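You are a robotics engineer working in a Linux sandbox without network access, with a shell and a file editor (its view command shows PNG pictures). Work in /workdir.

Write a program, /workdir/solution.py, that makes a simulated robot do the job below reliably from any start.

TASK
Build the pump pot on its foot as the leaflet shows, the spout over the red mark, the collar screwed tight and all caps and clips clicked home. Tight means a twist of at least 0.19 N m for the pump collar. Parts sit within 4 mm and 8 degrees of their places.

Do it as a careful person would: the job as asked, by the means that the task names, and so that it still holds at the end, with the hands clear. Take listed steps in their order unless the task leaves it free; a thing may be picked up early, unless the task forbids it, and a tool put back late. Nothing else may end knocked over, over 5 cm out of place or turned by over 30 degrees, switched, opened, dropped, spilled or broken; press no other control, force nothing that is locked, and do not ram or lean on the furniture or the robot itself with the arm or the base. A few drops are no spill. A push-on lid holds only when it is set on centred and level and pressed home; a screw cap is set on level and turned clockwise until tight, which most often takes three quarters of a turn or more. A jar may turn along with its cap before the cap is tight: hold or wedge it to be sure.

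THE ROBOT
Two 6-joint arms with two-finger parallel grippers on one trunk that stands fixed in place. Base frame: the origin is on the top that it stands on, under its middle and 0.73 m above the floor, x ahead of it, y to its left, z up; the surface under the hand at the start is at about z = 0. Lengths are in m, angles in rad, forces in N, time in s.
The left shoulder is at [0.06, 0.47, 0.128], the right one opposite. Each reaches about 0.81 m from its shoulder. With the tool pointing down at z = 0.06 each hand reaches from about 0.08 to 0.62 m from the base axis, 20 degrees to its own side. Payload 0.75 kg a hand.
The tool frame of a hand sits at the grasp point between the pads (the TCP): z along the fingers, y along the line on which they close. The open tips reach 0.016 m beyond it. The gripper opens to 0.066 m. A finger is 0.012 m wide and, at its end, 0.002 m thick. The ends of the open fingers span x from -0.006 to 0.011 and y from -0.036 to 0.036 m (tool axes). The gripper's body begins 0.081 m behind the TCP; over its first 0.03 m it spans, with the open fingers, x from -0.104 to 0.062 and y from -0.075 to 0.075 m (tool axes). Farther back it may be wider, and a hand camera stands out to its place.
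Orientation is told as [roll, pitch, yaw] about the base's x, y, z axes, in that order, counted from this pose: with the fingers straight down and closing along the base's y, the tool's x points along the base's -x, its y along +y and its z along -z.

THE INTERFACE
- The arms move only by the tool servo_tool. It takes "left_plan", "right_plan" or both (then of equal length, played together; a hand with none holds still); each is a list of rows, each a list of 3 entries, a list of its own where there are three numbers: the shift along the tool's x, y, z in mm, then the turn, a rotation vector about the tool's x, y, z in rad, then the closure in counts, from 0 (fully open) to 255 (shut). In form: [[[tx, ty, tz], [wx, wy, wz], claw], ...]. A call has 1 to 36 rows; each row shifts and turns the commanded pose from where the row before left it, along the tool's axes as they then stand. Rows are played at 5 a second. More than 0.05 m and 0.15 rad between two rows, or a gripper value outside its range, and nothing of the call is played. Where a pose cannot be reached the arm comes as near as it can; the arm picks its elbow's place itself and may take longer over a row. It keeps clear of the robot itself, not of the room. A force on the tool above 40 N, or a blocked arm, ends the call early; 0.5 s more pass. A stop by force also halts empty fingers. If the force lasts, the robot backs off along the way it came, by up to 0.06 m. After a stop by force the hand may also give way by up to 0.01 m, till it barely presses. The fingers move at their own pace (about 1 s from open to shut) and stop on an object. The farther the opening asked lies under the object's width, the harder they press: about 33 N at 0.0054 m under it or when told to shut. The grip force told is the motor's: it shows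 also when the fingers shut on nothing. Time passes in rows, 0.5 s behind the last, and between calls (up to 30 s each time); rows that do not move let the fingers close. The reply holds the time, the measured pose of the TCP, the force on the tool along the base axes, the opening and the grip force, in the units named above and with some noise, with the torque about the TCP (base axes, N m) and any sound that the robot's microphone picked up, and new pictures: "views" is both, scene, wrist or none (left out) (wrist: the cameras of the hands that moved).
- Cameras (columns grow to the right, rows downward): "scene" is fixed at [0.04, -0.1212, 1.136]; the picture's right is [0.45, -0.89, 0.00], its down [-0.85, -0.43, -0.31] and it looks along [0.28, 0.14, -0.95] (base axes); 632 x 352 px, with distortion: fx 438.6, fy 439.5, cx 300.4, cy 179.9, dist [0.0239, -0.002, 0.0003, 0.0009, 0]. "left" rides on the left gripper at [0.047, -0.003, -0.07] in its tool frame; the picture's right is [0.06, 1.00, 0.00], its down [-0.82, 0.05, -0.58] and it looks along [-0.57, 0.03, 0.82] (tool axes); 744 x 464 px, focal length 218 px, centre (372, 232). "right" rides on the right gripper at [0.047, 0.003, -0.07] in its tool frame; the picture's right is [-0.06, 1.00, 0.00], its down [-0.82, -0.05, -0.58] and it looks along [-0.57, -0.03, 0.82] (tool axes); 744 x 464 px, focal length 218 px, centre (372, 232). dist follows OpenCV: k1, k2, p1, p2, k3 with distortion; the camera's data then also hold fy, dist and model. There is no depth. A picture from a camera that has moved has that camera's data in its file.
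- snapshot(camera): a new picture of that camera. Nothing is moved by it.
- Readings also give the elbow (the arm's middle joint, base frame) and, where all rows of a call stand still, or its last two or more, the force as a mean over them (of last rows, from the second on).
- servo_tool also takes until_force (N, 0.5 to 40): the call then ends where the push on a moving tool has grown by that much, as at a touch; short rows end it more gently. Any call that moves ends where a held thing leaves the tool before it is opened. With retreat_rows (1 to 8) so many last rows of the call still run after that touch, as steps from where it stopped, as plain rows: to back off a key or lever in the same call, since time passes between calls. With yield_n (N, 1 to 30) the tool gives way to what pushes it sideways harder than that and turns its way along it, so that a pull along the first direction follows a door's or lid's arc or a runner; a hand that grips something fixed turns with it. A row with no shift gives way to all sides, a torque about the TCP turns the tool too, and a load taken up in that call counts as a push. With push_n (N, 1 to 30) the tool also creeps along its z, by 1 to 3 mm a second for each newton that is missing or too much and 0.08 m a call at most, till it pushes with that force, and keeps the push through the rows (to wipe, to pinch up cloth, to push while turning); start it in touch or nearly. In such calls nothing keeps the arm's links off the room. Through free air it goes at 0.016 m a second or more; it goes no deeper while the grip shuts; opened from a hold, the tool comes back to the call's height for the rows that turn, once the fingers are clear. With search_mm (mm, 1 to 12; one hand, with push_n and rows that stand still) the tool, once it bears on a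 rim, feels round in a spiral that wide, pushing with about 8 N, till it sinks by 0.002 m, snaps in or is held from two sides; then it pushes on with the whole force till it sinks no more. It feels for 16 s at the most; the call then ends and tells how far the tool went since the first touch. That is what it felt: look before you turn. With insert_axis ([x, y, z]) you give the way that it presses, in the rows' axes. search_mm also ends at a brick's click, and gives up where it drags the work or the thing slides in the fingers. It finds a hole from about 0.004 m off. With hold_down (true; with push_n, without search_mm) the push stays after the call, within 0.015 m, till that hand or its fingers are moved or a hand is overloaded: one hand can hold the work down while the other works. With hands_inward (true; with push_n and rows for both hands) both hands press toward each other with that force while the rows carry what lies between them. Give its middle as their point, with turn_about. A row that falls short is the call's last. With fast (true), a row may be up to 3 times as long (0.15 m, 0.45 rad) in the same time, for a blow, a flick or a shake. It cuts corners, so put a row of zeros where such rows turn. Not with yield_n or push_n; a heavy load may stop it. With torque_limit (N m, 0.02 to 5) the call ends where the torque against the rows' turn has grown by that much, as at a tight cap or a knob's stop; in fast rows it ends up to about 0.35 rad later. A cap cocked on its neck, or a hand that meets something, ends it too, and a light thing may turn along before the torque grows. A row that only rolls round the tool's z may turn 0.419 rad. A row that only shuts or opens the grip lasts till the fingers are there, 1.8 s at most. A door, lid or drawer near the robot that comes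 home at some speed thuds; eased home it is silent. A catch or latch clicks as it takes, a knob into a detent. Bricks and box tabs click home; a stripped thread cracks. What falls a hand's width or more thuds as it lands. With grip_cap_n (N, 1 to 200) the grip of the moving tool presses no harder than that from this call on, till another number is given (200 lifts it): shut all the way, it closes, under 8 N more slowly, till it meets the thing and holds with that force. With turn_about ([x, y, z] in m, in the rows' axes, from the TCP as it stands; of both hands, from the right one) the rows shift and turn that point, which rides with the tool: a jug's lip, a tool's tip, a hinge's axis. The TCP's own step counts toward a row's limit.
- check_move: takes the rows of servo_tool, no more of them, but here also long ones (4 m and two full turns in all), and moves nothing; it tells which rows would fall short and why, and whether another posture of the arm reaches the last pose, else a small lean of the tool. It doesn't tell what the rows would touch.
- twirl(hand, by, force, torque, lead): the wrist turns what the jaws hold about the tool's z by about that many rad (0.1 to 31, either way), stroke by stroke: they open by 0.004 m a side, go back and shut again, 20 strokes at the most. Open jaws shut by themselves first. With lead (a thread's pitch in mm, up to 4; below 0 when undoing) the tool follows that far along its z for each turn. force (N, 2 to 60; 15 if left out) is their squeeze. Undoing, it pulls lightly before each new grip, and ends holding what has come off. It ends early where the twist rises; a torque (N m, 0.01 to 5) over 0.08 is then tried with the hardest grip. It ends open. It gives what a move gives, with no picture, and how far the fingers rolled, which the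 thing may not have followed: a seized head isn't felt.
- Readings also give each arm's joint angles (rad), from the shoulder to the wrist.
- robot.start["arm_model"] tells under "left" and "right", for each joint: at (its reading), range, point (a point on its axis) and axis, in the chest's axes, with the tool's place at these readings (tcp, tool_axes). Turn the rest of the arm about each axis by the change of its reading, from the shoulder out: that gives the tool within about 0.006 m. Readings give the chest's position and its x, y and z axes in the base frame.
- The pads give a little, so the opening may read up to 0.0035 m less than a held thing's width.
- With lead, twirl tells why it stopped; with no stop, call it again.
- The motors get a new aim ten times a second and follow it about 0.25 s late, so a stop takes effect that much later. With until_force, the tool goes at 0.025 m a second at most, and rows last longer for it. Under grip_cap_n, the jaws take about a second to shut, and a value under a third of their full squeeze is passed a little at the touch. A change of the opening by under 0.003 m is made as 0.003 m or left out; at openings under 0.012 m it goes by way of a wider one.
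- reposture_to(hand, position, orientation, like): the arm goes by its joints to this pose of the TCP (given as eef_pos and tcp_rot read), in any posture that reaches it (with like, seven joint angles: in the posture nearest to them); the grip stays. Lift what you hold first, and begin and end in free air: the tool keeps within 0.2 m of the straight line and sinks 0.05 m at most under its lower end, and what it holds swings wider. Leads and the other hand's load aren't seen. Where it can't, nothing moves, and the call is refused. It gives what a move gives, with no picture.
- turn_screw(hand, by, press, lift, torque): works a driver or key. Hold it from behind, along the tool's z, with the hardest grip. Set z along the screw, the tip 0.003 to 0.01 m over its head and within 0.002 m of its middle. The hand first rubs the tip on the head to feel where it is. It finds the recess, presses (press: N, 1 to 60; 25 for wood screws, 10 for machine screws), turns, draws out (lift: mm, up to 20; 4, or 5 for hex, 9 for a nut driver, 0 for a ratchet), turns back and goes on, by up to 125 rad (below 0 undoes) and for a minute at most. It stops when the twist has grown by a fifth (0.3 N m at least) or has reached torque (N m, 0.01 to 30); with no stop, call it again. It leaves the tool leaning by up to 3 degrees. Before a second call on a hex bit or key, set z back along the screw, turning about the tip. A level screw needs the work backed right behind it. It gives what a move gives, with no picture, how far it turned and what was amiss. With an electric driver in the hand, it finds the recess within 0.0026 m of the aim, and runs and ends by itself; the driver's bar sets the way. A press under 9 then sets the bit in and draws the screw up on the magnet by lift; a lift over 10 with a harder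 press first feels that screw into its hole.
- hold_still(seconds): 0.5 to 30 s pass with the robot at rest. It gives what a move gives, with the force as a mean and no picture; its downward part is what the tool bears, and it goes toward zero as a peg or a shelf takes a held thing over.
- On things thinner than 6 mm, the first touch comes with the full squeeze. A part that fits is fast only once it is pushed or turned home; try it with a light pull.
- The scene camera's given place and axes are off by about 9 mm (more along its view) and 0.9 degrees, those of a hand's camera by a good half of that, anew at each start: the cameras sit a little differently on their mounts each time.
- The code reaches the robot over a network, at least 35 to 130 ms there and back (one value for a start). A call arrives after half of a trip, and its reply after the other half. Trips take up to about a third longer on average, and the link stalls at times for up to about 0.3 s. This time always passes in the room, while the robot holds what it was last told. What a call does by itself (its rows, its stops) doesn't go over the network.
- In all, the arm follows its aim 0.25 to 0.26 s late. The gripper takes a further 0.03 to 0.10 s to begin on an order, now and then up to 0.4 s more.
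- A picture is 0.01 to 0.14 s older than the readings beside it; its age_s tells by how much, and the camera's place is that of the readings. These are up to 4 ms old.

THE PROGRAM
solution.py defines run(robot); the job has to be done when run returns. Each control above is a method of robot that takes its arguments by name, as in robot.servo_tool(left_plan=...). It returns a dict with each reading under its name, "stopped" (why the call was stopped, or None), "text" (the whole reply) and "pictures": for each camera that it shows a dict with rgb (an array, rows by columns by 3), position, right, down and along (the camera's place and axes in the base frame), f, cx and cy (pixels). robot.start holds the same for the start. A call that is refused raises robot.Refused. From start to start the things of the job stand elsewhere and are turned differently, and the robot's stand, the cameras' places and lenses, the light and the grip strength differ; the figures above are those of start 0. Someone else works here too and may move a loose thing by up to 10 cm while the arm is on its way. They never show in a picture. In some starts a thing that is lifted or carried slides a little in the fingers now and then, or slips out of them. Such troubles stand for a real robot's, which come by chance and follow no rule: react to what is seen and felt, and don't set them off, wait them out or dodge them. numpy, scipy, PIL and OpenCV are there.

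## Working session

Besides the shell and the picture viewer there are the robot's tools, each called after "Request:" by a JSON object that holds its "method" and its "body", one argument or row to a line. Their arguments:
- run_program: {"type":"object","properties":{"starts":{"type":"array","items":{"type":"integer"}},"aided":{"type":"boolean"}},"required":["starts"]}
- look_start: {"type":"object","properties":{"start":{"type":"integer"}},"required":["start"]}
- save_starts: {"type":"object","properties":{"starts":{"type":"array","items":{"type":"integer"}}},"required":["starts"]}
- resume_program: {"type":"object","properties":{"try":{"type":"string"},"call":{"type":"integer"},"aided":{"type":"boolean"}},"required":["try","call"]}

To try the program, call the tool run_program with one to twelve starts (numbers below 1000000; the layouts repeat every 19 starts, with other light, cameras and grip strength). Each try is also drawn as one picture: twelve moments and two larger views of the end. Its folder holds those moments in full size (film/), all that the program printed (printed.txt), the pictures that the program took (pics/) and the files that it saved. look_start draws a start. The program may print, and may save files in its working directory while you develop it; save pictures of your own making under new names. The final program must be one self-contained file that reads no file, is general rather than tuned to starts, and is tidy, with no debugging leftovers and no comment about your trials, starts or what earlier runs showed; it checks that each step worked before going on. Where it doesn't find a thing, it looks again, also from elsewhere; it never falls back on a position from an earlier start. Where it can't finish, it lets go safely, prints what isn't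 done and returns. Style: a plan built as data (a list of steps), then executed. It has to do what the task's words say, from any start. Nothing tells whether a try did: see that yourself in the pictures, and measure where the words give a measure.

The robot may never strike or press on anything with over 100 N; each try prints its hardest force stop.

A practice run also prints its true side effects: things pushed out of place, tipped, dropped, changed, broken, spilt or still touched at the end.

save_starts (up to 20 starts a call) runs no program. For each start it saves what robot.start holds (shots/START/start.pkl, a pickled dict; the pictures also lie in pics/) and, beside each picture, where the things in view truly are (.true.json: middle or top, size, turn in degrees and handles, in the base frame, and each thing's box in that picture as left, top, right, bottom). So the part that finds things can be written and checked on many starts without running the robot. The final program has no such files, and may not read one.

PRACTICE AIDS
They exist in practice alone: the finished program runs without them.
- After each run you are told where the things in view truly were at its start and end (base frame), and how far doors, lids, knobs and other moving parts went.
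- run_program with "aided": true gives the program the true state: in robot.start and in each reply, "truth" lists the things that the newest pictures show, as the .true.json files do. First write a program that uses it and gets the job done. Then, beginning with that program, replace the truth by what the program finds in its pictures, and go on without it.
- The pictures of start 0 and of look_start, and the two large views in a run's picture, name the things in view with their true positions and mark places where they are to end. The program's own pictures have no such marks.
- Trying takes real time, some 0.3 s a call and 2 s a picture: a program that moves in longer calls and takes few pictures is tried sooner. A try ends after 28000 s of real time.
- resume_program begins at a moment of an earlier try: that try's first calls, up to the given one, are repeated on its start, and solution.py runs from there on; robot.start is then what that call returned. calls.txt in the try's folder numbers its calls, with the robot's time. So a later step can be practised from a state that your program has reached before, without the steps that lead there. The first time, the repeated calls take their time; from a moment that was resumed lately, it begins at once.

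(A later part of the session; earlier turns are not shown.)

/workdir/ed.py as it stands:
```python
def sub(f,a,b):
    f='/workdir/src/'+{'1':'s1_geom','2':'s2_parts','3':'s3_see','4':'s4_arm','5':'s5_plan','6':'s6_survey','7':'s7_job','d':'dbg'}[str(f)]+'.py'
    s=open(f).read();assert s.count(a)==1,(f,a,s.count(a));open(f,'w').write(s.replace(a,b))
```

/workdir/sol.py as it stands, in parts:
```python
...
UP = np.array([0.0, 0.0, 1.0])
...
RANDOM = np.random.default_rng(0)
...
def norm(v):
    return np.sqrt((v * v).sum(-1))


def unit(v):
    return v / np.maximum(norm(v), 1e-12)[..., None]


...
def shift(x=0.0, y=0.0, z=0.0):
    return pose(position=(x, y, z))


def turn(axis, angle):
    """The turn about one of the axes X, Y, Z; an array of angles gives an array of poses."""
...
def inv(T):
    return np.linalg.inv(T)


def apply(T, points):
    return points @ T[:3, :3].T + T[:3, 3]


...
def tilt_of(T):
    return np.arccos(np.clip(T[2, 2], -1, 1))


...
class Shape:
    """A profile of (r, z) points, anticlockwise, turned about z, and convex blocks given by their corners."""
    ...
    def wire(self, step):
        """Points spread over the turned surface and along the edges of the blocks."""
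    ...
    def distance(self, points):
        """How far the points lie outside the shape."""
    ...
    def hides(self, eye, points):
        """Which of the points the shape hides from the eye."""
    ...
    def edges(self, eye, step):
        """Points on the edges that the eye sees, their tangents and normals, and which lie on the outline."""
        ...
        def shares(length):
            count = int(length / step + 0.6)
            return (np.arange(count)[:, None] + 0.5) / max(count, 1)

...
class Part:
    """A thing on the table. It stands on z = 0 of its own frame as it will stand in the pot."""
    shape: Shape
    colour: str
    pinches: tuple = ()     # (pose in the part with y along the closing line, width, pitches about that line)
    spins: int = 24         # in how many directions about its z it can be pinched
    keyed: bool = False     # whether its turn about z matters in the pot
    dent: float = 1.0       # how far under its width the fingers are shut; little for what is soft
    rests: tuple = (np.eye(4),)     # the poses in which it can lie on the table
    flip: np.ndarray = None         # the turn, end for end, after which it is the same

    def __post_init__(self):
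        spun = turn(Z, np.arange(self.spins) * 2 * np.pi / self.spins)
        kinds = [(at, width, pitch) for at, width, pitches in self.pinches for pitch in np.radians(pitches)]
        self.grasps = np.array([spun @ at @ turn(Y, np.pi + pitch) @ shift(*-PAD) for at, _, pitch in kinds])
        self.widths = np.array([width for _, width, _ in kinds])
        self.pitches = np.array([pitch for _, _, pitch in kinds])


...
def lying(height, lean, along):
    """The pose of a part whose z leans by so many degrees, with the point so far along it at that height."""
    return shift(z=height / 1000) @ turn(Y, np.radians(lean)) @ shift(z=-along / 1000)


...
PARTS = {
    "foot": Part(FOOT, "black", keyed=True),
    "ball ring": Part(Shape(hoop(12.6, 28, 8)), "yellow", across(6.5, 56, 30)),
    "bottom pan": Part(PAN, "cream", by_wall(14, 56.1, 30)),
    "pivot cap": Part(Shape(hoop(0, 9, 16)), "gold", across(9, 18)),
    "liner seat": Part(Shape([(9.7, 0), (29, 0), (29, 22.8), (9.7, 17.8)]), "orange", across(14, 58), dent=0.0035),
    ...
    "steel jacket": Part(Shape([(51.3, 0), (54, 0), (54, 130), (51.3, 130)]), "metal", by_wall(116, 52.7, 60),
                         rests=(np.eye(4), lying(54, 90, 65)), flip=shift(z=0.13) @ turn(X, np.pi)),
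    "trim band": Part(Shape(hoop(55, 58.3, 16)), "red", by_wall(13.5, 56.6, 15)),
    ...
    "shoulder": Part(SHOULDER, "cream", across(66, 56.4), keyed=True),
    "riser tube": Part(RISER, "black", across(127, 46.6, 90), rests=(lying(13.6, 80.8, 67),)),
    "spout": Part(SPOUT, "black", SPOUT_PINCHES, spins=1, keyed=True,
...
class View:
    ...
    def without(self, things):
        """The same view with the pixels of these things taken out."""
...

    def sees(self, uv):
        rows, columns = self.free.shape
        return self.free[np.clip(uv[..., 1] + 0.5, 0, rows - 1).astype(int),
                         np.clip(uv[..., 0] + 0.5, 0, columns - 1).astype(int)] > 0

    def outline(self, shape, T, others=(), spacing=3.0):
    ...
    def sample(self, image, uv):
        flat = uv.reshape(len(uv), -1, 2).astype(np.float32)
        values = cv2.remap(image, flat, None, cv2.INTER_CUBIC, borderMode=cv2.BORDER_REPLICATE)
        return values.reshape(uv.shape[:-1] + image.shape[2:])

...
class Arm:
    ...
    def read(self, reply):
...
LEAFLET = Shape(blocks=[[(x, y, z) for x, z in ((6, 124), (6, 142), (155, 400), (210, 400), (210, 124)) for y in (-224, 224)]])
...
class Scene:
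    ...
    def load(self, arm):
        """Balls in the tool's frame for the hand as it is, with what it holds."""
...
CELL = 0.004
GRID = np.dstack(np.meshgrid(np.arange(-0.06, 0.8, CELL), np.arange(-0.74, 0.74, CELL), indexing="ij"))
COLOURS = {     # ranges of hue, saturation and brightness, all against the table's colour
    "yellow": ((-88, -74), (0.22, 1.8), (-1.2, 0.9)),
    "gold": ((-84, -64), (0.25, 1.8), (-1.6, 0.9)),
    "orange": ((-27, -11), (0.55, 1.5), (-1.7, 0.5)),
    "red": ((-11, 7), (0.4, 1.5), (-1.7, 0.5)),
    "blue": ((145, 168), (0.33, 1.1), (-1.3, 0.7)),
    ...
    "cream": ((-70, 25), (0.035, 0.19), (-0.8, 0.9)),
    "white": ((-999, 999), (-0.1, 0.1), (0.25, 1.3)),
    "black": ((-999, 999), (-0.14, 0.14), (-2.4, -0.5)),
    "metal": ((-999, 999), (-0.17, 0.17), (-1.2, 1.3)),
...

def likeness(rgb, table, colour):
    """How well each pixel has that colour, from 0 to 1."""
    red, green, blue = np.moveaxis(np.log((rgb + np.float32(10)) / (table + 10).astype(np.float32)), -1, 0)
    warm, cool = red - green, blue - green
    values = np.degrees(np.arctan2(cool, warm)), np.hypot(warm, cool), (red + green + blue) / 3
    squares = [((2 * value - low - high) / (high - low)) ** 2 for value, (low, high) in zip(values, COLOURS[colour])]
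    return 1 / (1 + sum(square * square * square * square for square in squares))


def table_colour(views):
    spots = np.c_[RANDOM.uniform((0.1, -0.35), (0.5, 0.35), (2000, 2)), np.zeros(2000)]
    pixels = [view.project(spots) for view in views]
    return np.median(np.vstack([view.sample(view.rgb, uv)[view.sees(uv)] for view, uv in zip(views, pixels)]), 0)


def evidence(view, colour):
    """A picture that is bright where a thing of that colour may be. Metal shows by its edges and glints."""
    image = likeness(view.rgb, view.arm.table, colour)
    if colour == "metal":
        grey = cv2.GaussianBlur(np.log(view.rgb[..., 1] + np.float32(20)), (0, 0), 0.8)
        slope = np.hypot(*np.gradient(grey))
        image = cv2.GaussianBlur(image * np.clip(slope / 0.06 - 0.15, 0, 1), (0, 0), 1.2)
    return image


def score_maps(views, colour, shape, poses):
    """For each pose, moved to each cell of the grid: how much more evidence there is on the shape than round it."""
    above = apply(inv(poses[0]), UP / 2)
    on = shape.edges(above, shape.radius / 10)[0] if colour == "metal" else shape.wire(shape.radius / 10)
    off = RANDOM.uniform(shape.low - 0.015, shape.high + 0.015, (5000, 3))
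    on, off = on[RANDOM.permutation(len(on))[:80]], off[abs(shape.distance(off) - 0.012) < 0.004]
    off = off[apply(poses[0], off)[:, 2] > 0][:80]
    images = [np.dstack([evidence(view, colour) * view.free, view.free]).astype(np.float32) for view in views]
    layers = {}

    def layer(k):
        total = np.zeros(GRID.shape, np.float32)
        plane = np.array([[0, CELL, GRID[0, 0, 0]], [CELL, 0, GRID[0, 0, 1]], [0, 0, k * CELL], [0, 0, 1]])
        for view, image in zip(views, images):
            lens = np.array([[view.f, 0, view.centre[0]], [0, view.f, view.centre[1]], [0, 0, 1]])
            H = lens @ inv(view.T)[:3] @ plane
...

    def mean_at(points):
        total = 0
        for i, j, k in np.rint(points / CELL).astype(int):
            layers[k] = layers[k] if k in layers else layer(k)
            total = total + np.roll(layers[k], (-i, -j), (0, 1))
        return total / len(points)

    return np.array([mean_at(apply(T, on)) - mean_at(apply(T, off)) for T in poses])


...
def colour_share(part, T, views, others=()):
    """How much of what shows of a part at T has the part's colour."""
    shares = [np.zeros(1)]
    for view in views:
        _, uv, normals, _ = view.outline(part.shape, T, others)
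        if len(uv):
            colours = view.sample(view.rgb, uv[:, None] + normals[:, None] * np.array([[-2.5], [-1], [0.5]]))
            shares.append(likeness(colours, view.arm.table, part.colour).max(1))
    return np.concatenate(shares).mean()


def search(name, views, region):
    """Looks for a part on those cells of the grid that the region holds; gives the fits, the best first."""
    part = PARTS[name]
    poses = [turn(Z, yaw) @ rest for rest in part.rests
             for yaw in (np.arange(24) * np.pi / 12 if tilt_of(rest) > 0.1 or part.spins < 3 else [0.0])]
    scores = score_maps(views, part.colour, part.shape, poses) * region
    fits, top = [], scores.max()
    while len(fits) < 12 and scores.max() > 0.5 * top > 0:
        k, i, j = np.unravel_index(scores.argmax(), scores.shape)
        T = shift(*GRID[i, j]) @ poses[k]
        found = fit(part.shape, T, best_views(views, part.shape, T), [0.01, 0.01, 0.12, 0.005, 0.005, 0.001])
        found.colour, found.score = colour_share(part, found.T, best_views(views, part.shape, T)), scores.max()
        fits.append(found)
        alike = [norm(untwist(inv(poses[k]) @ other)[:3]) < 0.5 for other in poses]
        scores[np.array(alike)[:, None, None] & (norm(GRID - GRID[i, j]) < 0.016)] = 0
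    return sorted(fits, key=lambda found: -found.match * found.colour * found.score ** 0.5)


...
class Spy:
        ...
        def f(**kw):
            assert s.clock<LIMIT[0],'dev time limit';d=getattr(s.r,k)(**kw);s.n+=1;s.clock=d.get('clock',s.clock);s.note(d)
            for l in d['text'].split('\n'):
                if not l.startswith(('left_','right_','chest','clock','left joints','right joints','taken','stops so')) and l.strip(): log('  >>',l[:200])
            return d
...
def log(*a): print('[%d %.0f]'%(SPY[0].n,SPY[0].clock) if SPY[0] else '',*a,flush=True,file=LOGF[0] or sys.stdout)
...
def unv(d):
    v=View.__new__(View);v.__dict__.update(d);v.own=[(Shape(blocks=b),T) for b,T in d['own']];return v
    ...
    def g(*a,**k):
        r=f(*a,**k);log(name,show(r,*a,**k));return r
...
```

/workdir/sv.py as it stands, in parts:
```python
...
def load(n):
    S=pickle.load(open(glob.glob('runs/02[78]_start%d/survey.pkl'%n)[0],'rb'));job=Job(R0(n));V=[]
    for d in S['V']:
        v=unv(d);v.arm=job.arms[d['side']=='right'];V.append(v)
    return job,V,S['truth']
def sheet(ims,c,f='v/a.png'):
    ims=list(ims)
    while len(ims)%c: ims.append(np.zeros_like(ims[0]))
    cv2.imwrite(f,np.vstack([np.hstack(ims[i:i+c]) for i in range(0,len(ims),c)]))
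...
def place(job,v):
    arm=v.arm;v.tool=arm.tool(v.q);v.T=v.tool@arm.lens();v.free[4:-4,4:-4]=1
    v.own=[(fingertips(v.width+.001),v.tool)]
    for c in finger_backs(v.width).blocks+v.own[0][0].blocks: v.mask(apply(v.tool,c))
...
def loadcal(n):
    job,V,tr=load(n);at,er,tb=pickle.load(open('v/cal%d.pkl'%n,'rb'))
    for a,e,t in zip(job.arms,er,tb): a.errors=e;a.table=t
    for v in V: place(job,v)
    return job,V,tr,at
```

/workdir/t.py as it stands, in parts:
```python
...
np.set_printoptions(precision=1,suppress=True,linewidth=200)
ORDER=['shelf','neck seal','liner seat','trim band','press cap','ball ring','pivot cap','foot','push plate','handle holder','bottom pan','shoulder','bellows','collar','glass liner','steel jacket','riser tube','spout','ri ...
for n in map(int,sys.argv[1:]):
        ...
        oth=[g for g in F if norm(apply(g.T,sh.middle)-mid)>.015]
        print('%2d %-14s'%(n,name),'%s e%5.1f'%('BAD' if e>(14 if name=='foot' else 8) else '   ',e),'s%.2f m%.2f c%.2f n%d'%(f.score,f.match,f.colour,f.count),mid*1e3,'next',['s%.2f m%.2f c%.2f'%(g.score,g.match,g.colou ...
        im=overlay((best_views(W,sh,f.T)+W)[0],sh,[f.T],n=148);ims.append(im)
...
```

View /workdir/v/a.png

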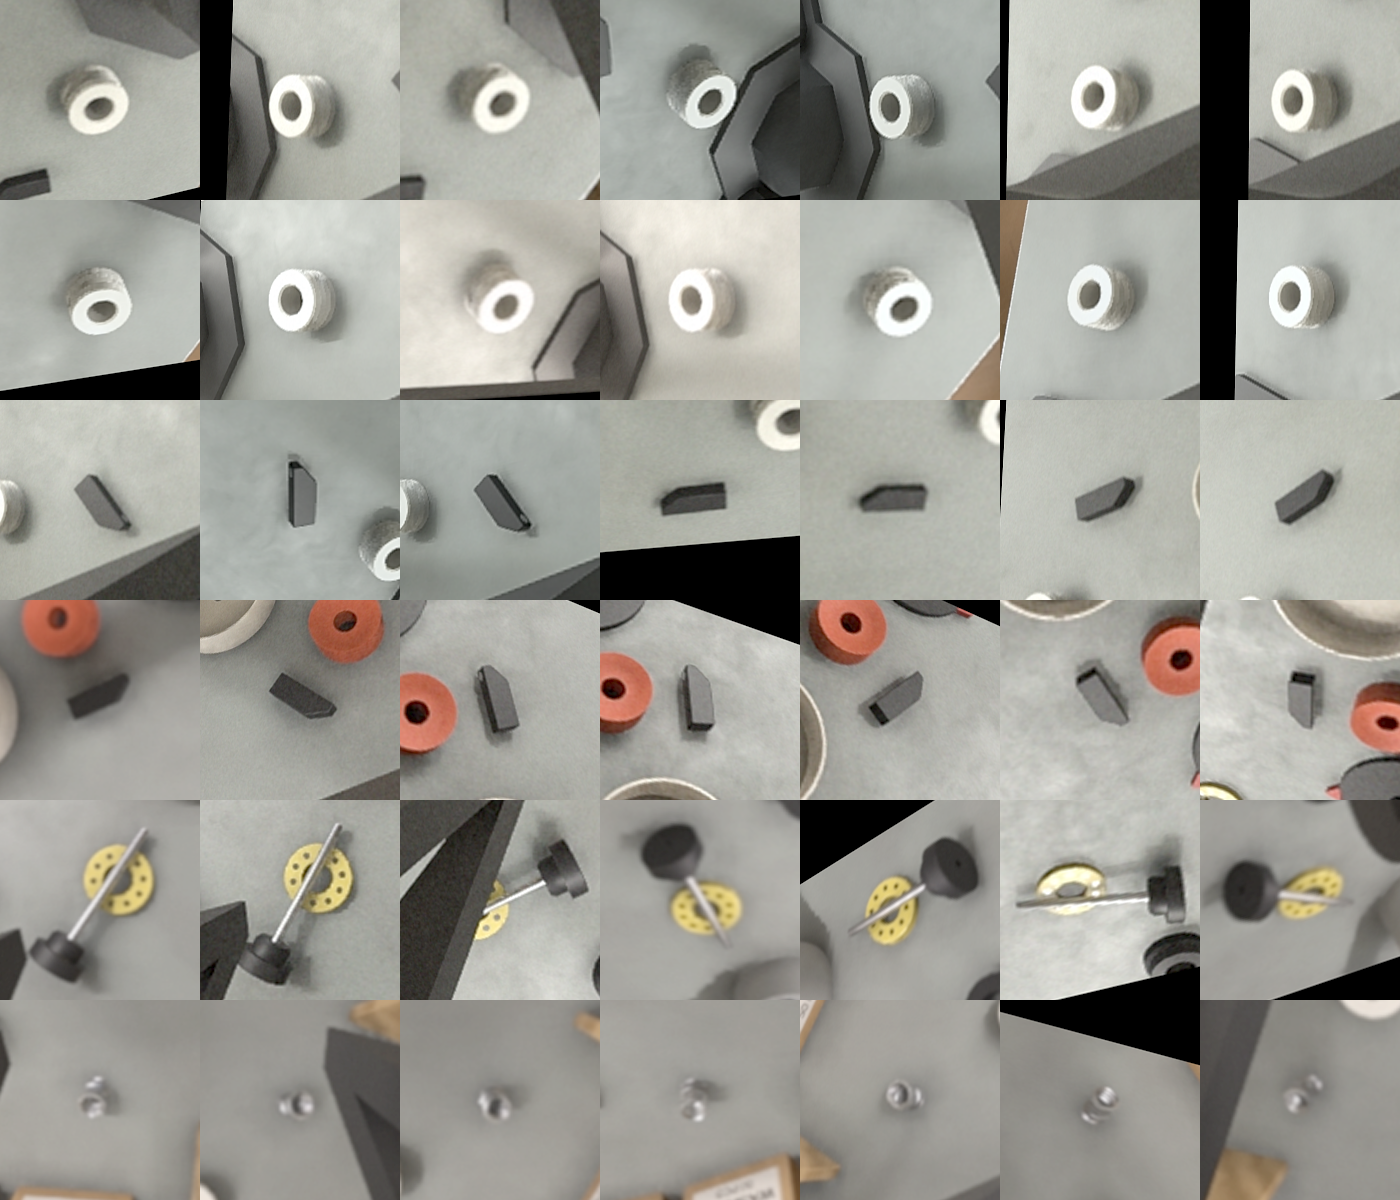

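```bash
cd /workdir && python - <<'E'
from ed import sub
s=open('src/s6_survey.py').read()
a=s.index('def likeness');b=s.index('def table_colour')
s=s[:a]+'''def shades_of(view):
    """Hue, saturation and brightness of each pixel, against those of the table nearby."""
    if view.shades is None:
        logs = np.log((view.rgb + np.float32(10)) / (view.arm.table + 10).astype(np.float32))
        warm, cool, bright = logs[..., 0] - logs[..., 1], logs[..., 2] - logs[..., 1], logs.mean(-1)
        plain = view.free * (np.hypot(warm, cool) < 0.045) * (abs(bright) < 0.55)
        light, weight = (cv2.blur(cv2.blur(a.astype(np.float32), (75, 75)), (75, 75)) for a in (bright * plain, plain))
        view.shades = np.dstack([np.degrees(np.arctan2(cool, warm)), np.hypot(warm, cool),
                                 bright - light / (weight + 0.03)]).astype(np.float16)
    return view.shades


def likeness(shades, colour):
    """How well each pixel has that colour, from 0 to 1."""
    low, high = np.array(COLOURS[colour], np.float32).T
    squares = ((2 * shades.astype(np.float32) - low - high) / (high - low)) ** 2
    return 1 / (1 + np.square(np.square(squares)) @ np.ones(3, np.float32))


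'''+s[b:]
open('src/s6_survey.py','w').write(s)
sub(6,"likeness(view.rgb, view.arm.table, colour)","likeness(shades_of(view), colour)")
sub(6,'''            colours = view.sample(view.rgb, uv[:, None] + normals[:, None] * np.array([[-2.5], [-1], [0.5]]))
            shares.append(likeness(colours, view.arm.table, part.colour).max(1))''','''            inside = uv[:, None] + normals[:, None] * np.array([[-2.5], [-1], [0.5]])
            shares.append(likeness(view.pick(shades_of(view), inside), part.colour).max(1))''')
sub(6,"shares = [np.zeros(1)]","shares = [np.zeros(15)]")
sub(3,'''    def sees(self, uv):
        rows, columns = self.free.shape
        return self.free[np.clip(uv[..., 1] + 0.5, 0, rows - 1).astype(int),
                         np.clip(uv[..., 0] + 0.5, 0, columns - 1).astype(int)] > 0
''','''    def pick(self, image, uv):
        rows, columns = self.free.shape
        return image[np.clip(uv[..., 1] + 0.5, 0, rows - 1).astype(int), np.clip(uv[..., 0] + 0.5, 0, columns - 1).astype(int)]

    def sees(self, uv):
        return self.pick(self.free, uv) > 0
''')
sub(6,'(-2.4, -0.5)','(-2.4, -0.35)')
sub(6,'(0.25, 1.3)','(0.2, 1.3)')
sub(6,'''    scores = score_maps(views, part.colour, part.shape, poses) * region
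    fits, top = [], scores.max()
    while len(fits) < 12 and scores.max() > 0.5 * top > 0:''','''    scores = score_maps(views, part.colour, part.cue or part.shape, poses) * region
    fits, top = [], scores.max()
    while len(fits) < 30 and scores.max() > 0.45 * top > 0:
        if len(fits) > 5 and max(found.match * found.colour for found in fits) > 0.45:
            break''')
sub(2,'''    flip: np.ndarray = None ''','''    cue: Shape = None       # what of it is looked for first, if not all of it
    flip: np.ndarray = None ''')
sub(2,'''flip=shift(z=0.13) @ turn(X, np.pi)),''','''flip=shift(z=0.13) @ turn(X, np.pi),
                         cue=Shape([(51.3, 0), (54, 0), (54, 62), (52, 65), (54, 68), (54, 130), (51.3, 130)])),''')
sub(2,'''rests=(lying(13.6, 80.8, 67),)),''','''rests=(lying(13.6, 80.8, 67),)),''')
s=open('sv.py').read()
s=s.replace("v=unv(d);","v=unv(d);v.shades=None;").replace("    for v in V: place(job,v)\n    return","    for v in V: place(job,v);shades_of(v)\n    return")
open('sv.py','w').write(s)
s=open('t.py').read()
s=s.replace("e>(14 if name=='foot' else 8)","e>(18 if name=='foot' else 12) or f.match*f.colour<(.28 if name=='shelf' else .42)")
open('t.py','w').write(s)
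E
cat src/s[0-9]*.py src/dbg.py > sol.py; export OMP_NUM_THREADS=1; time (python t.py 0 1 2 3 4 5 6 7 8 9 > o1.txt &  python t.py 10 11 12 13 14 15 16 17 18 > o2.txt; wait); cat o1.txt o2.txt | grep "BAD"; for k in jacket spout ; do cat o1.txt o2.txt | grep $k; done
```

```text
 1 steel jacket   BAD e128.9 s0.19 m0.34 c0.97 n452 [307.2 297.9  53.6] next ['s0.20 m0.29 c0.96'] 3.8s
 2 steel jacket   BAD e129.7 s0.15 m0.39 c0.89 n490 [339.5 466.   54.1] next ['s0.17 m0.19 c0.90'] 3.8s
 6 glass liner    BAD e  4.3 s0.38 m0.42 c0.98 n997 [457.7 258.   65.9] next ['s0.22 m0.23 c0.98'] 2.5s
 7 steel jacket   BAD e781.9 s0.18 m0.26 c0.97 n627 [ 320.5 -186.8   53.8] next ['s0.16 m0.27 c0.95'] 4.3s
 8 steel jacket   BAD e113.0 s0.24 m0.28 c0.97 n550 [331.6 343.   54.1] next ['s0.16 m0.31 c0.97'] 3.1s
 8 riser tube     BAD e120.9 s0.30 m0.44 c0.81 n366 [ 592.9 -217.    13.7] next ['s0.43 m0.17 c0.91'] 2.5s
 9 steel jacket   BAD e327.8 s0.18 m0.33 c0.96 n587 [292.8 224.6  54.1] next ['s0.17 m0.32 c0.92'] 3.6s
14 steel jacket   BAD e1141.1 s0.19 m0.30 c0.80 n564 [ 417.5 -668.8   54.6] next ['s0.17 m0.23 c0.96'] 4.2s
18 steel jacket   BAD e135.6 s0.20 m0.26 c0.95 n704 [543.9 294.1  53.6] next ['s0.18 m0.22 c0.95'] 3.2s
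 0 steel jacket       e  2.9 s0.17 m0.72 c0.98 n692 [397.3 467.9  53.3] next ['s0.18 m0.35 c0.96'] 2.3s
 1 steel jacket   BAD e128.9 s0.19 m0.34 c0.97 n452 [307.2 297.9  53.6] next ['s0.20 m0.29 c0.96'] 3.8s
 2 steel jacket   BAD e129.7 s0.15 m0.39 c0.89 n490 [339.5 466.   54.1] next ['s0.17 m0.19 c0.90'] 3.8s
 3 steel jacket       e  4.6 s0.21 m0.72 c0.98 n739 [431.4 396.6  53.2] next ['s0.21 m0.33 c0.93'] 2.0s
 4 steel jacket       e  1.9 s0.18 m0.61 c0.98 n855 [460.5 478.2  52.8] next ['s0.22 m0.35 c0.90'] 2.0s
 5 steel jacket       e  0.8 s0.24 m0.75 c0.98 n908 [506.4 464.7  53.2] next ['s0.29 m0.22 c0.98'] 1.9s
 6 steel jacket       e  5.4 s0.22 m0.55 c0.98 n820 [483.3 473.1  52.6] next ['s0.26 m0.18 c0.98'] 2.5s
 7 steel jacket   BAD e781.9 s0.18 m0.26 c0.97 n627 [ 320.5 -186.8   53.8] next ['s0.16 m0.27 c0.95'] 4.3s
 8 steel jacket   BAD e113.0 s0.24 m0.28 c0.97 n550 [331.6 343.   54.1] next ['s0.16 m0.31 c0.97'] 3.1s
 9 steel jacket   BAD e327.8 s0.18 m0.33 c0.96 n587 [292.8 224.6  54.1] next ['s0.17 m0.32 c0.92'] 3.6s
10 steel jacket       e  4.8 s0.19 m0.70 c0.98 n804 [459.7 382.9  52.9] next ['s0.26 m0.42 c0.95'] 4.0s
11 steel jacket       e  3.9 s0.17 m0.64 c0.95 n590 [549.6 272.1  53.7] next ['s0.20 m0.20 c0.95'] 3.0s
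12 steel jacket       e  3.9 s0.19 m0.58 c0.98 n785 [461.2 481.9  53.4] next ['s0.22 m0.30 c0.80'] 1.9s
13 steel jacket       e  7.0 s0.16 m0.63 c0.98 n601 [538.4 421.4  53.7] next ['s0.24 m0.30 c0.97'] 3.7s
14 steel jacket   BAD e1141.1 s0.19 m0.30 c0.80 n564 [ 417.5 -668.8   54.6] next ['s0.17 m0.23 c0.96'] 4.2s
15 steel jacket       e  2.8 s0.17 m0.64 c0.98 n713 [463.7 345.3  53.2] next ['s0.24 m0.37 c0.89'] 2.0s
16 steel jacket       e  7.9 s0.17 m0.73 c0.98 n681 [500.4 514.4  54. ] next ['s0.22 m0.30 c0.87'] 2.6s
17 steel jacket       e  1.8 s0.20 m0.75 c0.98 n682 [468.2 481.8  53. ] next ['s0.22 m0.34 c0.97'] 2.0s
18 steel jacket   BAD e135.6 s0.20 m0.26 c0.95 n704 [543.9 294.1  53.6] next ['s0.18 m0.22 c0.95'] 3.2s
 0 spout              e  2.5 s0.44 m0.86 c0.92 n182 [266.5 230.6   6.7] next ['s0.43 m0.22 c0.66'] 1.4s
 1 spout              e  5.0 s0.44 m0.87 c0.91 n186 [ 74.6 -73.9   7.3] next ['s0.38 m0.27 c0.76'] 1.1s
 2 spout              e  3.0 s0.39 m0.83 c0.89 n167 [  76.9 -254.3    6.8] next [] 1.2s
 3 spout              e  2.4 s0.47 m0.84 c0.93 n200 [ 347.  -327.3    6.4] next ['s0.46 m0.31 c0.79'] 1.2s
 4 spout              e  2.9 s0.48 m0.57 c0.90 n202 [357.1 225.2   8.7] next ['s0.41 m0.14 c0.70'] 1.2s
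 5 spout              e  1.2 s0.35 m0.82 c0.90 n169 [ 554.  -209.3    6.3] next ['s0.36 m0.23 c0.71'] 1.0s
 6 spout              e  3.6 s0.43 m0.85 c0.91 n177 [ 215.2 -219.1    6.2] next [] 1.3s
 7 spout              e  0.8 s0.43 m0.82 c0.91 n196 [185.5  81.3   7.2] next ['s0.40 m0.20 c0.75'] 1.1s
 8 spout              e  8.9 s0.45 m0.65 c0.82 n194 [ 269.7 -403.8    6.7] next ['s0.44 m0.13 c0.78'] 1.2s
 9 spout              e  5.4 s0.43 m0.65 c0.79 n191 [ 102.4 -207.3    6.6] next ['s0.45 m0.33 c0.71'] 1.3s
10 spout              e  2.3 s0.46 m0.80 c0.90 n194 [240.1 127.9   6.9] next ['s0.47 m0.29 c0.88'] 1.3s
11 spout              e  2.5 s0.50 m0.84 c0.93 n201 [ 429.9 -387.5    5.9] next ['s0.49 m0.22 c0.79'] 1.1s
12 spout              e  3.3 s0.42 m0.83 c0.92 n202 [202.  138.3   6.9] next ['s0.39 m0.20 c0.81'] 1.2s
13 spout              e  2.3 s0.43 m0.72 c0.90 n145 [ 189.1 -437.9    6.7] next [] 1.3s
14 spout              e  3.9 s0.42 m0.87 c0.88 n163 [417.  -66.8   9.6] next ['s0.42 m0.17 c0.75'] 1.2s
15 spout              e  3.8 s0.43 m0.72 c0.89 n139 [ 129.4 -364.8    6.5] next ['s0.39 m0.09 c0.80'] 1.2s
16 spout              e  7.6 s0.45 m0.88 c0.91 n171 [ 410.1 -215.4    6.7] next ['s0.41 m0.23 c0.80'] 1.4s
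17 spout              e  2.1 s0.33 m0.63 c0.84 n204 [440.  178.5   6.3] next ['s0.32 m0.20 c0.62'] 1.1s
18 spout              e  8.7 s0.48 m0.83 c0.93 n207 [ 358.7 -289.8    6.6] next ['s0.45 m0.24 c0.69'] 1.0s
real	4m42.128s
user	8m45.961s
sys	0m1.720s
```

```bash
cd /workdir && cat > t2.py <<'E'
from sv import *
import sol
J=pickle.load(open('v/jackets.pkl','rb'));ims=[]
def vol(views,imgs,z):
    total=np.zeros(GRID.shape,'f');plane=np.array([[0,CELL,GRID[0,0,0]],[CELL,0,GRID[0,0,1]],[0,0,z],[0,0,1]])
    for view,image in zip(views,imgs):
        H=np.array([[view.f,0,view.centre[0]],[0,view.f,view.centre[1]],[0,0,1]])@inv(view.T)[:3]@plane
        depth=H[2,0]*np.arange(GRID.shape[1])+H[2,1]*np.arange(len(GRID))[:,None]+H[2,2]
        total+=cv2.warpPerspective(np.dstack([image*view.free,view.free]).astype('f'),H,GRID.shape[1::-1],flags=cv2.WARP_INVERSE_MAP)*((depth>.03)/(1+(depth/.4)**2))[...,None]
    return total[...,0]/(total[...,1]+.15)
for n in (1,2,7,8,9,14,18):
    job,V,tr,at0=loadcal(n);W=[v.without([(PARTS[k].shape,T) for k,T in at0.items()]) for v in V]
    E=[evidence(v,'metal') for v in W];B=[np.clip(abs(v.shades[...,2].astype('f')-.0)/.3,0,1)*likeness(v.shades,'metal') for v in W];B2=[np.clip(v.shades[...,2].astype('f')/.25,0,1)*likeness(v.shades,'metal') for v in W]
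    for I,z in ((E,.054),(E,.1),(B,.054),(B2,.054),(B2,.1)):
        im=cv2.cvtColor((vol(W,I,z)*350).clip(0,255).astype('uint8'),cv2.COLOR_GRAY2BGR);c=(apply(J[n],np.array([0,0,.065]))[:2]-GRID[0,0])/CELL;cv2.circle(im,(int(c[1]),int(c[0])),2,(0,0,255),-1);ims.append(im[190:15:-1,370:80:-1])
sheet(ims,5)
E
python t2.py
```

```text
(no output)
```

View /workdir/v/a.png

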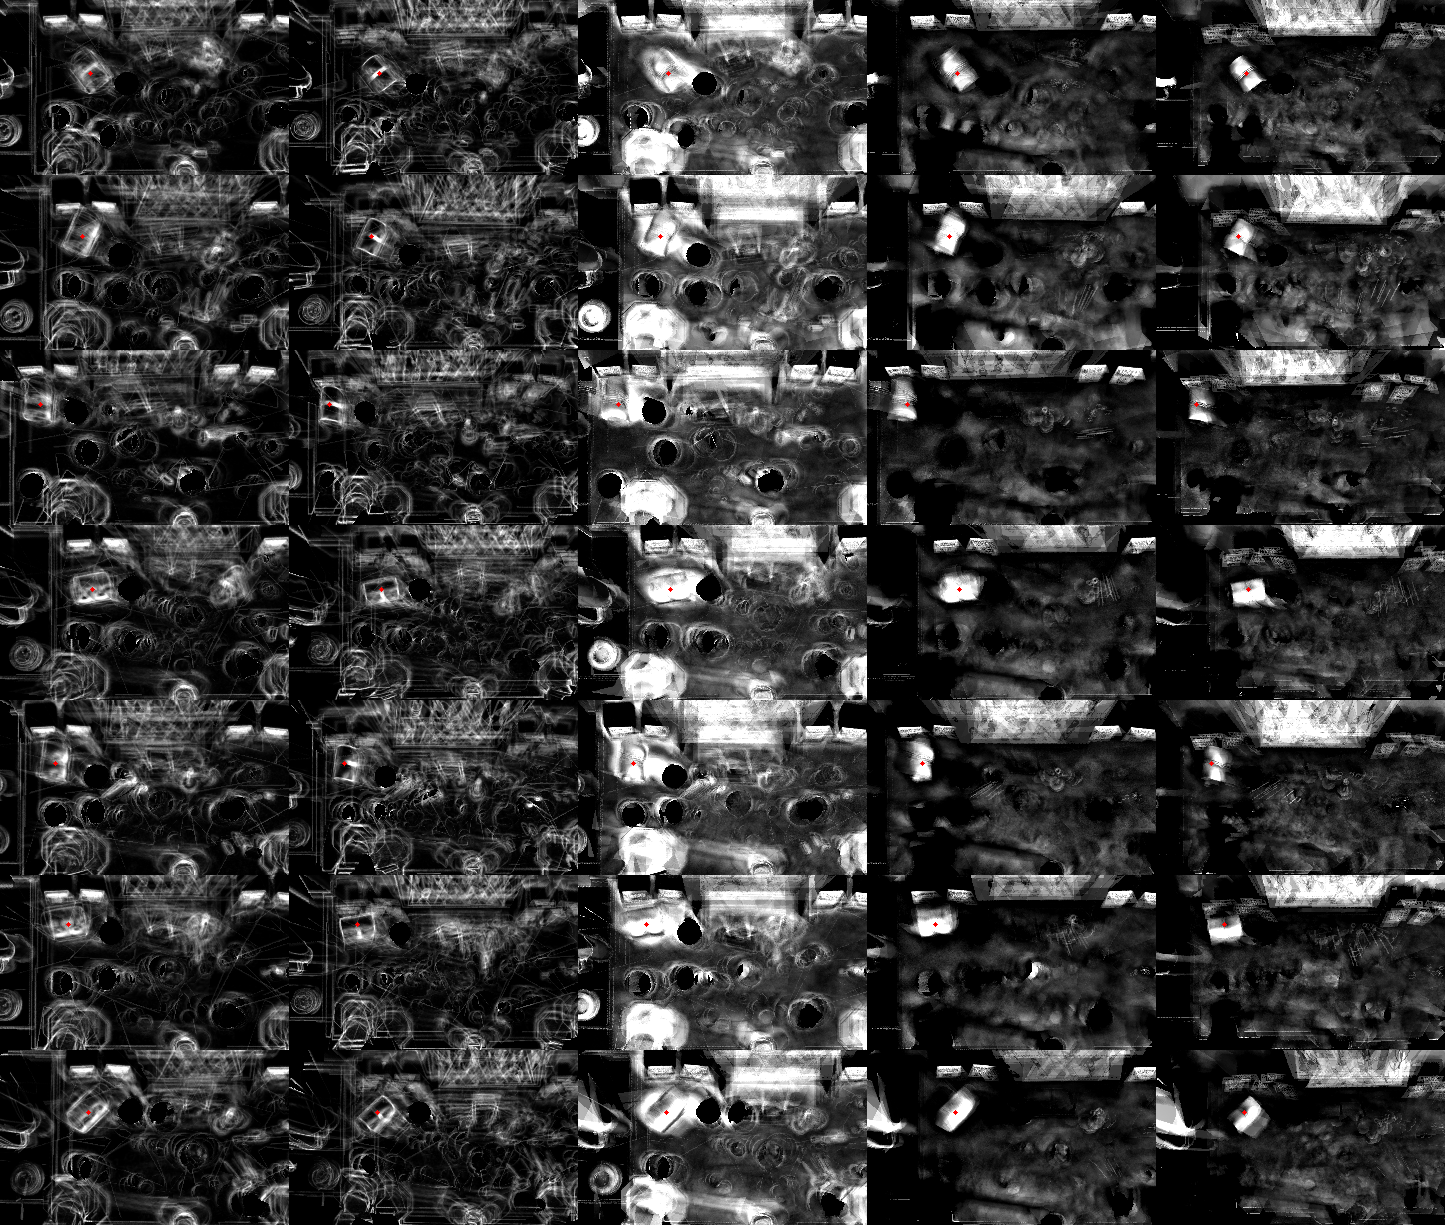

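```bash
cd /workdir && python - <<'E'
from ed import sub
sub(2,'''    cue: Shape = None       # what of it is looked for first, if not all of it
''','''    cue: str = None         # what it is looked for by, if not by its colour
''')
sub(2,''',
                         cue=Shape([(51.3, 0), (54, 0), (54, 62), (52, 65), (54, 68), (54, 130), (51.3, 130)])),''',''', cue="bright"),''')
sub(2,'''rests=(lying(13.6, 80.8, 67),)),''','''rests=(lying(13.6, 80.8, 67),), cue="metal"),''')
sub(6,"part.colour, part.cue or part.shape, poses","part.cue or part.colour, part.shape, poses")
sub(6,'''    "black":''','''    "bright": ((-999, 999), (-0.15, 0.15), (0.08, 1.5)),
    "black":''')
sub(6,'''    on = shape.edges(above, shape.radius / 10)[0] if colour == "metal" else shape.wire(shape.radius / 10)
''','''    on = shape.edges(above, shape.radius / 10)[0] if colour == "metal" else shape.wire(shape.radius / 10)
    on = on[~shape.hides(above, on + 0.002 * unit(above))]
''')
sub(6,'''    off = off[apply(poses[0], off)[:, 2] > 0][:80]''','''    heights = apply(poses[0], off)[:, 2]
    off = off[(heights > 0) & ~shape.hides(above * 10, off - np.outer(heights, unit(above)))][:80]''')
s=open('t.py').read()
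s=s.replace("'steel jacket','riser tube','spout','riser stand','spring'","'steel jacket','riser stand','riser tube','spout','spring'")
open('t.py','w').write(s)
E
cat src/s[0-9]*.py src/dbg.py > sol.py; export OMP_NUM_THREADS=1; time (python t.py 0 1 2 3 4 5 6 7 8 9 > o1.txt &  python t.py 10 11 12 13 14 15 16 17 18 > o2.txt; wait); cat o1.txt o2.txt | grep "BAD"; cat > t3.py <<'E'
import re,numpy as np
D={}
for l in open('o1.txt').readlines()+open('o2.txt').readlines():
    m=re.match(r' ?(\d+) (.{14}).*? s(\S+) m(\S+) c(\S+) n(\d+).*next \[(?:.s(\S+) m(\S+) c([\d.]+).)?\] (\S+)s',l)
    if m: D.setdefault(m[2],[]).append([float(x or 0) for x in m.groups()[2:]])
for k,d in D.items():
    d=np.array(d);q=d[:,1]*d[:,2];q2=d[:,5]*d[:,6];print(k,'score %.2f q min %.2f med %.2f | next max %.2f, ratio max %.2f  t %.1f'%(d[:,0].min(),q.min(),np.median(q),q2.max(),(q2/q*(d[:,4]/d[:,0])**.5).max(),d[:,7].mean()))
E
python t3.py
```

```text
 0 steel jacket   BAD e 13.4 s0.11 m0.18 c0.99 n1119 [401.3 480.3  65.4] next ['s0.08 m0.23 c0.80'] 4.2s
 4 steel jacket   BAD e100.1 s0.09 m0.21 c0.88 n644 [552.1 440.9  53.5] next ['s0.12 m0.18 c0.84'] 4.2s
 5 steel jacket   BAD e 55.7 s0.11 m0.31 c0.88 n797 [561.7 465.9  54.1] next ['s0.11 m0.27 c0.94'] 4.3s
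 6 glass liner    BAD e  4.3 s0.44 m0.42 c0.98 n995 [457.7 258.1  65.9] next ['s0.28 m0.23 c0.98'] 1.9s
 6 steel jacket   BAD e764.3 s0.11 m0.20 c0.74 n519 [ 564.5 -281.8   54. ] next ['s0.11 m0.20 c0.73'] 3.6s
 7 steel jacket   BAD e 79.5 s0.12 m0.30 c0.80 n713 [564.5 598.3  54.1] next ['s0.12 m0.25 c0.97'] 4.3s
 9 steel jacket   BAD e 21.9 s0.09 m0.25 c0.98 n865 [451.1 536.3  54.7] next ['s0.09 m0.26 c0.77'] 4.8s
11 steel jacket   BAD e 38.8 s0.16 m0.15 c0.95 n395 [520.  247.1  54.3] next ['s0.13 m0.17 c0.95'] 4.0s
12 steel jacket   BAD e 67.2 s0.09 m0.20 c0.91 n847 [522.3 505.4  54.2] next ['s0.09 m0.20 c0.82'] 4.4s
13 steel jacket   BAD e 26.2 s0.10 m0.18 c0.84 n727 [568.5 409.8  54.2] next ['s0.11 m0.16 c0.85'] 4.4s
14 steel jacket   BAD e 74.4 s0.15 m0.18 c0.95 n848 [452.8 522.1  53.9] next ['s0.14 m0.18 c0.97'] 5.2s
16 steel jacket   BAD e 97.3 s0.10 m0.29 c0.91 n732 [552.1 422.9  54.4] next ['s0.12 m0.25 c0.83'] 4.1s
17 steel jacket   BAD e 71.7 s0.11 m0.29 c0.81 n665 [470.5 553.7  54.1] next ['s0.10 m0.25 c0.82'] 4.0s
18 steel jacket   BAD e 46.9 s0.16 m0.14 c0.96 n1035 [490.7 367.9  65.1] next ['s0.10 m0.19 c0.89'] 4.3s
shelf          score 0.09 q min 0.32 med 0.36 | next max 0.31, ratio max 0.82  t 6.6
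neck seal      score 0.52 q min 0.66 med 0.76 | next max 0.00, ratio max 0.00  t 0.5
liner seat     score 0.45 q min 0.64 med 0.77 | next max 0.16, ratio max 0.16  t 0.8
trim band      score 0.41 q min 0.59 med 0.72 | next max 0.00, ratio max 0.00  t 0.5
press cap      score 0.70 q min 0.57 med 0.70 | next max 0.00, ratio max 0.00  t 0.5
ball ring      score 0.45 q min 0.59 med 0.77 | next max 0.00, ratio max 0.00  t 0.5
pivot cap      score 0.50 q min 0.57 med 0.74 | next max 0.00, ratio max 0.00  t 0.5
foot           score 0.59 q min 0.60 med 0.66 | next max 0.10, ratio max 0.11  t 1.3
push plate     score 0.34 q min 0.60 med 0.69 | next max 0.35, ratio max 0.38  t 0.8
handle holder  score 0.37 q min 0.43 med 0.53 | next max 0.30, ratio max 0.51  t 1.4
bottom pan     score 0.48 q min 0.59 med 0.69 | next max 0.53, ratio max 0.73  t 1.4
shoulder       score 0.28 q min 0.48 med 0.59 | next max 0.19, ratio max 0.32  t 2.2
bellows        score 0.38 q min 0.48 med 0.69 | next max 0.19, ratio max 0.18  t 0.7
collar         score 0.48 q min 0.61 med 0.74 | next max 0.24, ratio max 0.25  t 0.8
glass liner    score 0.32 q min 0.41 med 0.61 | next max 0.36, ratio max 0.47  t 1.8
steel jacket   score 0.09 q min 0.13 med 0.24 | next max 0.38, ratio max 1.02  t 3.8
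riser stand    score 0.21 q min 0.56 med 0.70 | next max 0.28, ratio max 0.36  t 0.9
riser tube     score 0.19 q min 0.46 med 0.55 | next max 0.24, ratio max 0.41  t 1.3
spout          score 0.40 q min 0.49 med 0.76 | next max 0.39, ratio max 0.89  t 1.3
spring         score 0.38 q min 0.46 med 0.66 | next max 0.46, ratio max 0.73  t 0.8
real	4m57.265s
user	9m13.420s
sys	0m1.565s
```

```bash
cd /workdir && python - <<'E'
from ed import sub
s=open('src/s6_survey.py').read()
a=s.index('def score_maps');b=s.index('    images = [np.dstack')
s=s[:a]+'''def probes(shape, rest, colour):
    """Points on top of a shape that lies in that pose, and points just beside it."""
    above = apply(inv(rest), UP / 2)
    on = shape.edges(above, shape.radius / 10)[0] if colour == "metal" else shape.wire(shape.radius / 10)
    on = RANDOM.permutation(on[~shape.hides(above, on + 0.002 * unit(above))])
    off = RANDOM.uniform(shape.low - 0.015, shape.high + 0.015, (5000, 3))
    off = apply(rest, off[abs(shape.distance(off) - 0.012) < 0.004])
    off = off[(off[:, 2] > 0) & ~shape.hides(above * 10, apply(inv(rest), off * [1, 1, 0]))]
    return apply(rest, on[:80]), off[:80]


def score_maps(views, colour, patterns):
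    """For each pattern of probes, at each cell of the grid: how much more evidence there is on them than off."""
'''+s[b:]
open('src/s6_survey.py','w').write(s)
sub(6,"mean_at(apply(T, on)) - mean_at(apply(T, off)) for T in poses","mean_at(on) - mean_at(off) for on, off in patterns")
sub(6,'''    poses = [turn(Z, yaw) @ rest for rest in part.rests
             for yaw in (np.arange(24) * np.pi / 12 if tilt_of(rest) > 0.1 or part.spins < 3 else [0.0])]
    scores = score_maps(views, part.cue or part.colour, part.shape, poses) * region
''','''    poses, patterns = [], []
    for rest in part.rests:
        pattern = probes(part.shape, rest, part.cue or part.colour)
        for spun in turn(Z, np.arange(24 if tilt_of(rest) > 0.1 or part.spins < 3 else 1) * np.pi / 12):
            poses.append(spun @ rest)
            patterns.append([apply(spun, points) for points in pattern])
    scores = score_maps(views, part.cue or part.colour, patterns) * region
''')
sub(6,"[0.01, 0.01, 0.12, 0.005, 0.005, 0.001]","[0.01, 0.01, 0.13, play, play, 0.001]")
sub(6,"    fits, top = [], scores.max()\n","    fits, top, play = [], scores.max(), 0.003 + 0.05 * part.shape.radius\n")
E
cat > t2.py <<'E'
from sv import *
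for n in map(int,sys.argv[1:]):
    job,V,tr,at0=loadcal(n);W=[v.without([(PARTS[k].shape,T) for k,T in at0.items()]+[(LEAFLET,shift(.53,{7:.16,9:.11,2:.01,8:-.04,10:0,11:-.04,13:-.04,15:-.04,18:-.04}.get(n,.06)))]) for v in V]
    F=search('steel jacket',W,(GRID[...,0]>0)&(GRID[...,0]<.62)&(abs(GRID[...,1])<.7));f=F[0]
    print(n,'e%.0f'%(1e3*norm(apply(f.T,np.array([0,0,.065]))-tr['steel jacket']['centre'])),['s%.2f m%.2f'%(g.score,g.match) for g in F[:4]],len(F))
E
cat src/s[0-9]*.py src/dbg.py > sol.py; export OMP_NUM_THREADS=1; (python t2.py 0 1 2 3 4 5 6 7 8 9 > o3.txt &  python t2.py 10 11 12 13 14 15 16 17 18 > o4.txt; wait); cat o3.txt o4.txt
```

```text
0 e3 ['s0.27 m0.70', 's0.28 m0.24', 's0.29 m0.16', 's0.29 m0.16'] 16
1 e1067 ['s0.35 m0.25', 's0.32 m0.26', 's0.27 m0.29', 's0.35 m0.21'] 30
2 e2 ['s0.30 m0.75', 's0.31 m0.18', 's0.29 m0.13', 's0.29 m0.13'] 6
3 e5 ['s0.31 m0.72', 's0.29 m0.72', 's0.27 m0.72', 's0.28 m0.35'] 6
4 e2 ['s0.22 m0.61', 's0.20 m0.61', 's0.20 m0.61', 's0.20 m0.16'] 6
5 e1 ['s0.22 m0.75', 's0.20 m0.21', 's0.22 m0.14', 's0.20 m0.22'] 6
6 e1176 ['s0.31 m0.30', 's0.29 m0.28', 's0.37 m0.22', 's0.34 m0.22'] 30
7 e1142 ['s0.26 m0.25', 's0.30 m0.23', 's0.32 m0.16', 's0.28 m0.20'] 30
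8 e6 ['s0.33 m0.75', 's0.31 m0.76', 's0.30 m0.74', 's0.27 m0.74'] 6
9 e1113 ['s0.26 m0.22', 's0.24 m0.23', 's0.27 m0.20', 's0.27 m0.25'] 30
10 e70 ['s0.16 m0.26', 's0.17 m0.23', 's0.17 m0.20', 's0.16 m0.23'] 30
11 e4 ['s0.26 m0.65', 's0.26 m0.18', 's0.26 m0.16', 's0.27 m0.13'] 6
12 e4 ['s0.16 m0.58', 's0.20 m0.18', 's0.18 m0.15', 's0.19 m0.13'] 16
13 e7 ['s0.23 m0.62', 's0.25 m0.09', 's0.27 m0.08', 's0.25 m0.07'] 7
14 e5 ['s0.32 m0.77', 's0.28 m0.77', 's0.24 m0.77', 's0.26 m0.73'] 6
15 e3 ['s0.24 m0.64', 's0.26 m0.24', 's0.25 m0.23', 's0.26 m0.19'] 8
16 e7 ['s0.24 m0.49', 's0.27 m0.37', 's0.24 m0.22', 's0.24 m0.22'] 6
17 e2 ['s0.35 m0.75', 's0.34 m0.75', 's0.33 m0.75', 's0.30 m0.75'] 6
18 e6 ['s0.30 m0.67', 's0.38 m0.22', 's0.37 m0.22', 's0.42 m0.17'] 15
```

```bash
cd /workdir && python - <<'E'
from ed import sub
s=open('src/s6_survey.py').read()
a=s.index('    poses, patterns = [], []');b=s.index('    fits, top, play')
s=s[:a]+'''    spins = [turn(Z, np.arange(24 if tilt_of(rest) > 0.1 or part.spins < 3 else 1) * np.pi / 12) for rest in part.rests]
    poses, scores = [spun @ rest for rest, turns in zip(part.rests, spins) for spun in turns], 0
    for colour in (part.colour,) + part.cues:
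        patterns = [probes(part.shape, rest, colour) for rest in part.rests]
        scores += region * score_maps(views, colour, [(apply(spun, on), apply(spun, off))
                                                      for (on, off), turns in zip(patterns, spins) for spun in turns])
'''+s[b:]
open('src/s6_survey.py','w').write(s)
sub(2,"cue: str = None         # what it is looked for by, if not by its colour","cues: tuple = ()        # what it is looked for by, besides its colour")
sub(2,'cue="bright"','cues=("bright",)');sub(2,'cue="metal"','cues=("metal",)')
sub(6,"0.003 + 0.05 * part.shape.radius","0.003 + 0.08 * part.shape.radius")
sub(6,"(norm(GRID - GRID[i, j]) < 0.016)","(norm(GRID - GRID[i, j]) < 2.5 * play)")
sub(6,"[:3]) < 0.5 for","[:3]) < 0.3 for")
s=open('t2.py').read().replace("(abs(GRID[...,1])<.7)","(abs(GRID[...,1]-.06)<.62)");open('t2.py','w').write(s)
E
cat src/s[0-9]*.py src/dbg.py > sol.py; export OMP_NUM_THREADS=1; (python t2.py 0 1 2 3 4 5 6 7 8 9 > o3.txt &  python t2.py 10 11 12 13 14 15 16 17 18 > o4.txt; wait); cat o3.txt o4.txt
```

```text
0 e3 ['s0.37 m0.72', 's0.35 m0.70', 's0.30 m0.28', 's0.30 m0.27'] 6
1 e3 ['s0.40 m0.69', 's0.31 m0.69', 's0.31 m0.67', 's0.31 m0.48'] 6
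2 e2 ['s0.39 m0.75', 's0.36 m0.76', 's0.32 m0.21', 's0.33 m0.17'] 6
3 e5 ['s0.43 m0.72', 's0.40 m0.72', 's0.29 m0.70', 's0.32 m0.37'] 6
4 e2 ['s0.36 m0.61', 's0.36 m0.61', 's0.26 m0.63', 's0.27 m0.31'] 6
5 e1 ['s0.46 m0.75', 's0.41 m0.75', 's0.25 m0.77', 's0.24 m0.21'] 6
6 e6 ['s0.41 m0.55', 's0.39 m0.55', 's0.24 m0.18', 's0.30 m0.16'] 6
7 e1 ['s0.31 m0.73', 's0.30 m0.23', 's0.30 m0.24', 's0.33 m0.20'] 6
8 e6 ['s0.50 m0.75', 's0.49 m0.75', 's0.44 m0.76', 's0.33 m0.41'] 6
9 e9 ['s0.35 m0.70', 's0.30 m0.70', 's0.29 m0.26', 's0.29 m0.26'] 6
10 e5 ['s0.29 m0.70', 's0.27 m0.70', 's0.28 m0.45', 's0.27 m0.37'] 6
11 e4 ['s0.35 m0.67', 's0.35 m0.65', 's0.32 m0.24', 's0.31 m0.20'] 6
12 e4 ['s0.32 m0.58', 's0.31 m0.58', 's0.27 m0.30', 's0.27 m0.19'] 6
13 e7 ['s0.39 m0.63', 's0.37 m0.63', 's0.31 m0.13', 's0.29 m0.14'] 6
14 e5 ['s0.38 m0.77', 's0.37 m0.77', 's0.34 m0.21', 's0.33 m0.20'] 6
15 e3 ['s0.47 m0.64', 's0.44 m0.64', 's0.30 m0.20', 's0.27 m0.18'] 6
16 e8 ['s0.39 m0.73', 's0.38 m0.73', 's0.27 m0.31', 's0.26 m0.25'] 6
17 e2 ['s0.56 m0.74', 's0.56 m0.74', 's0.39 m0.74', 's0.31 m0.74'] 6
18 e6 ['s0.48 m0.67', 's0.46 m0.67', 's0.42 m0.21', 's0.35 m0.21'] 6
```

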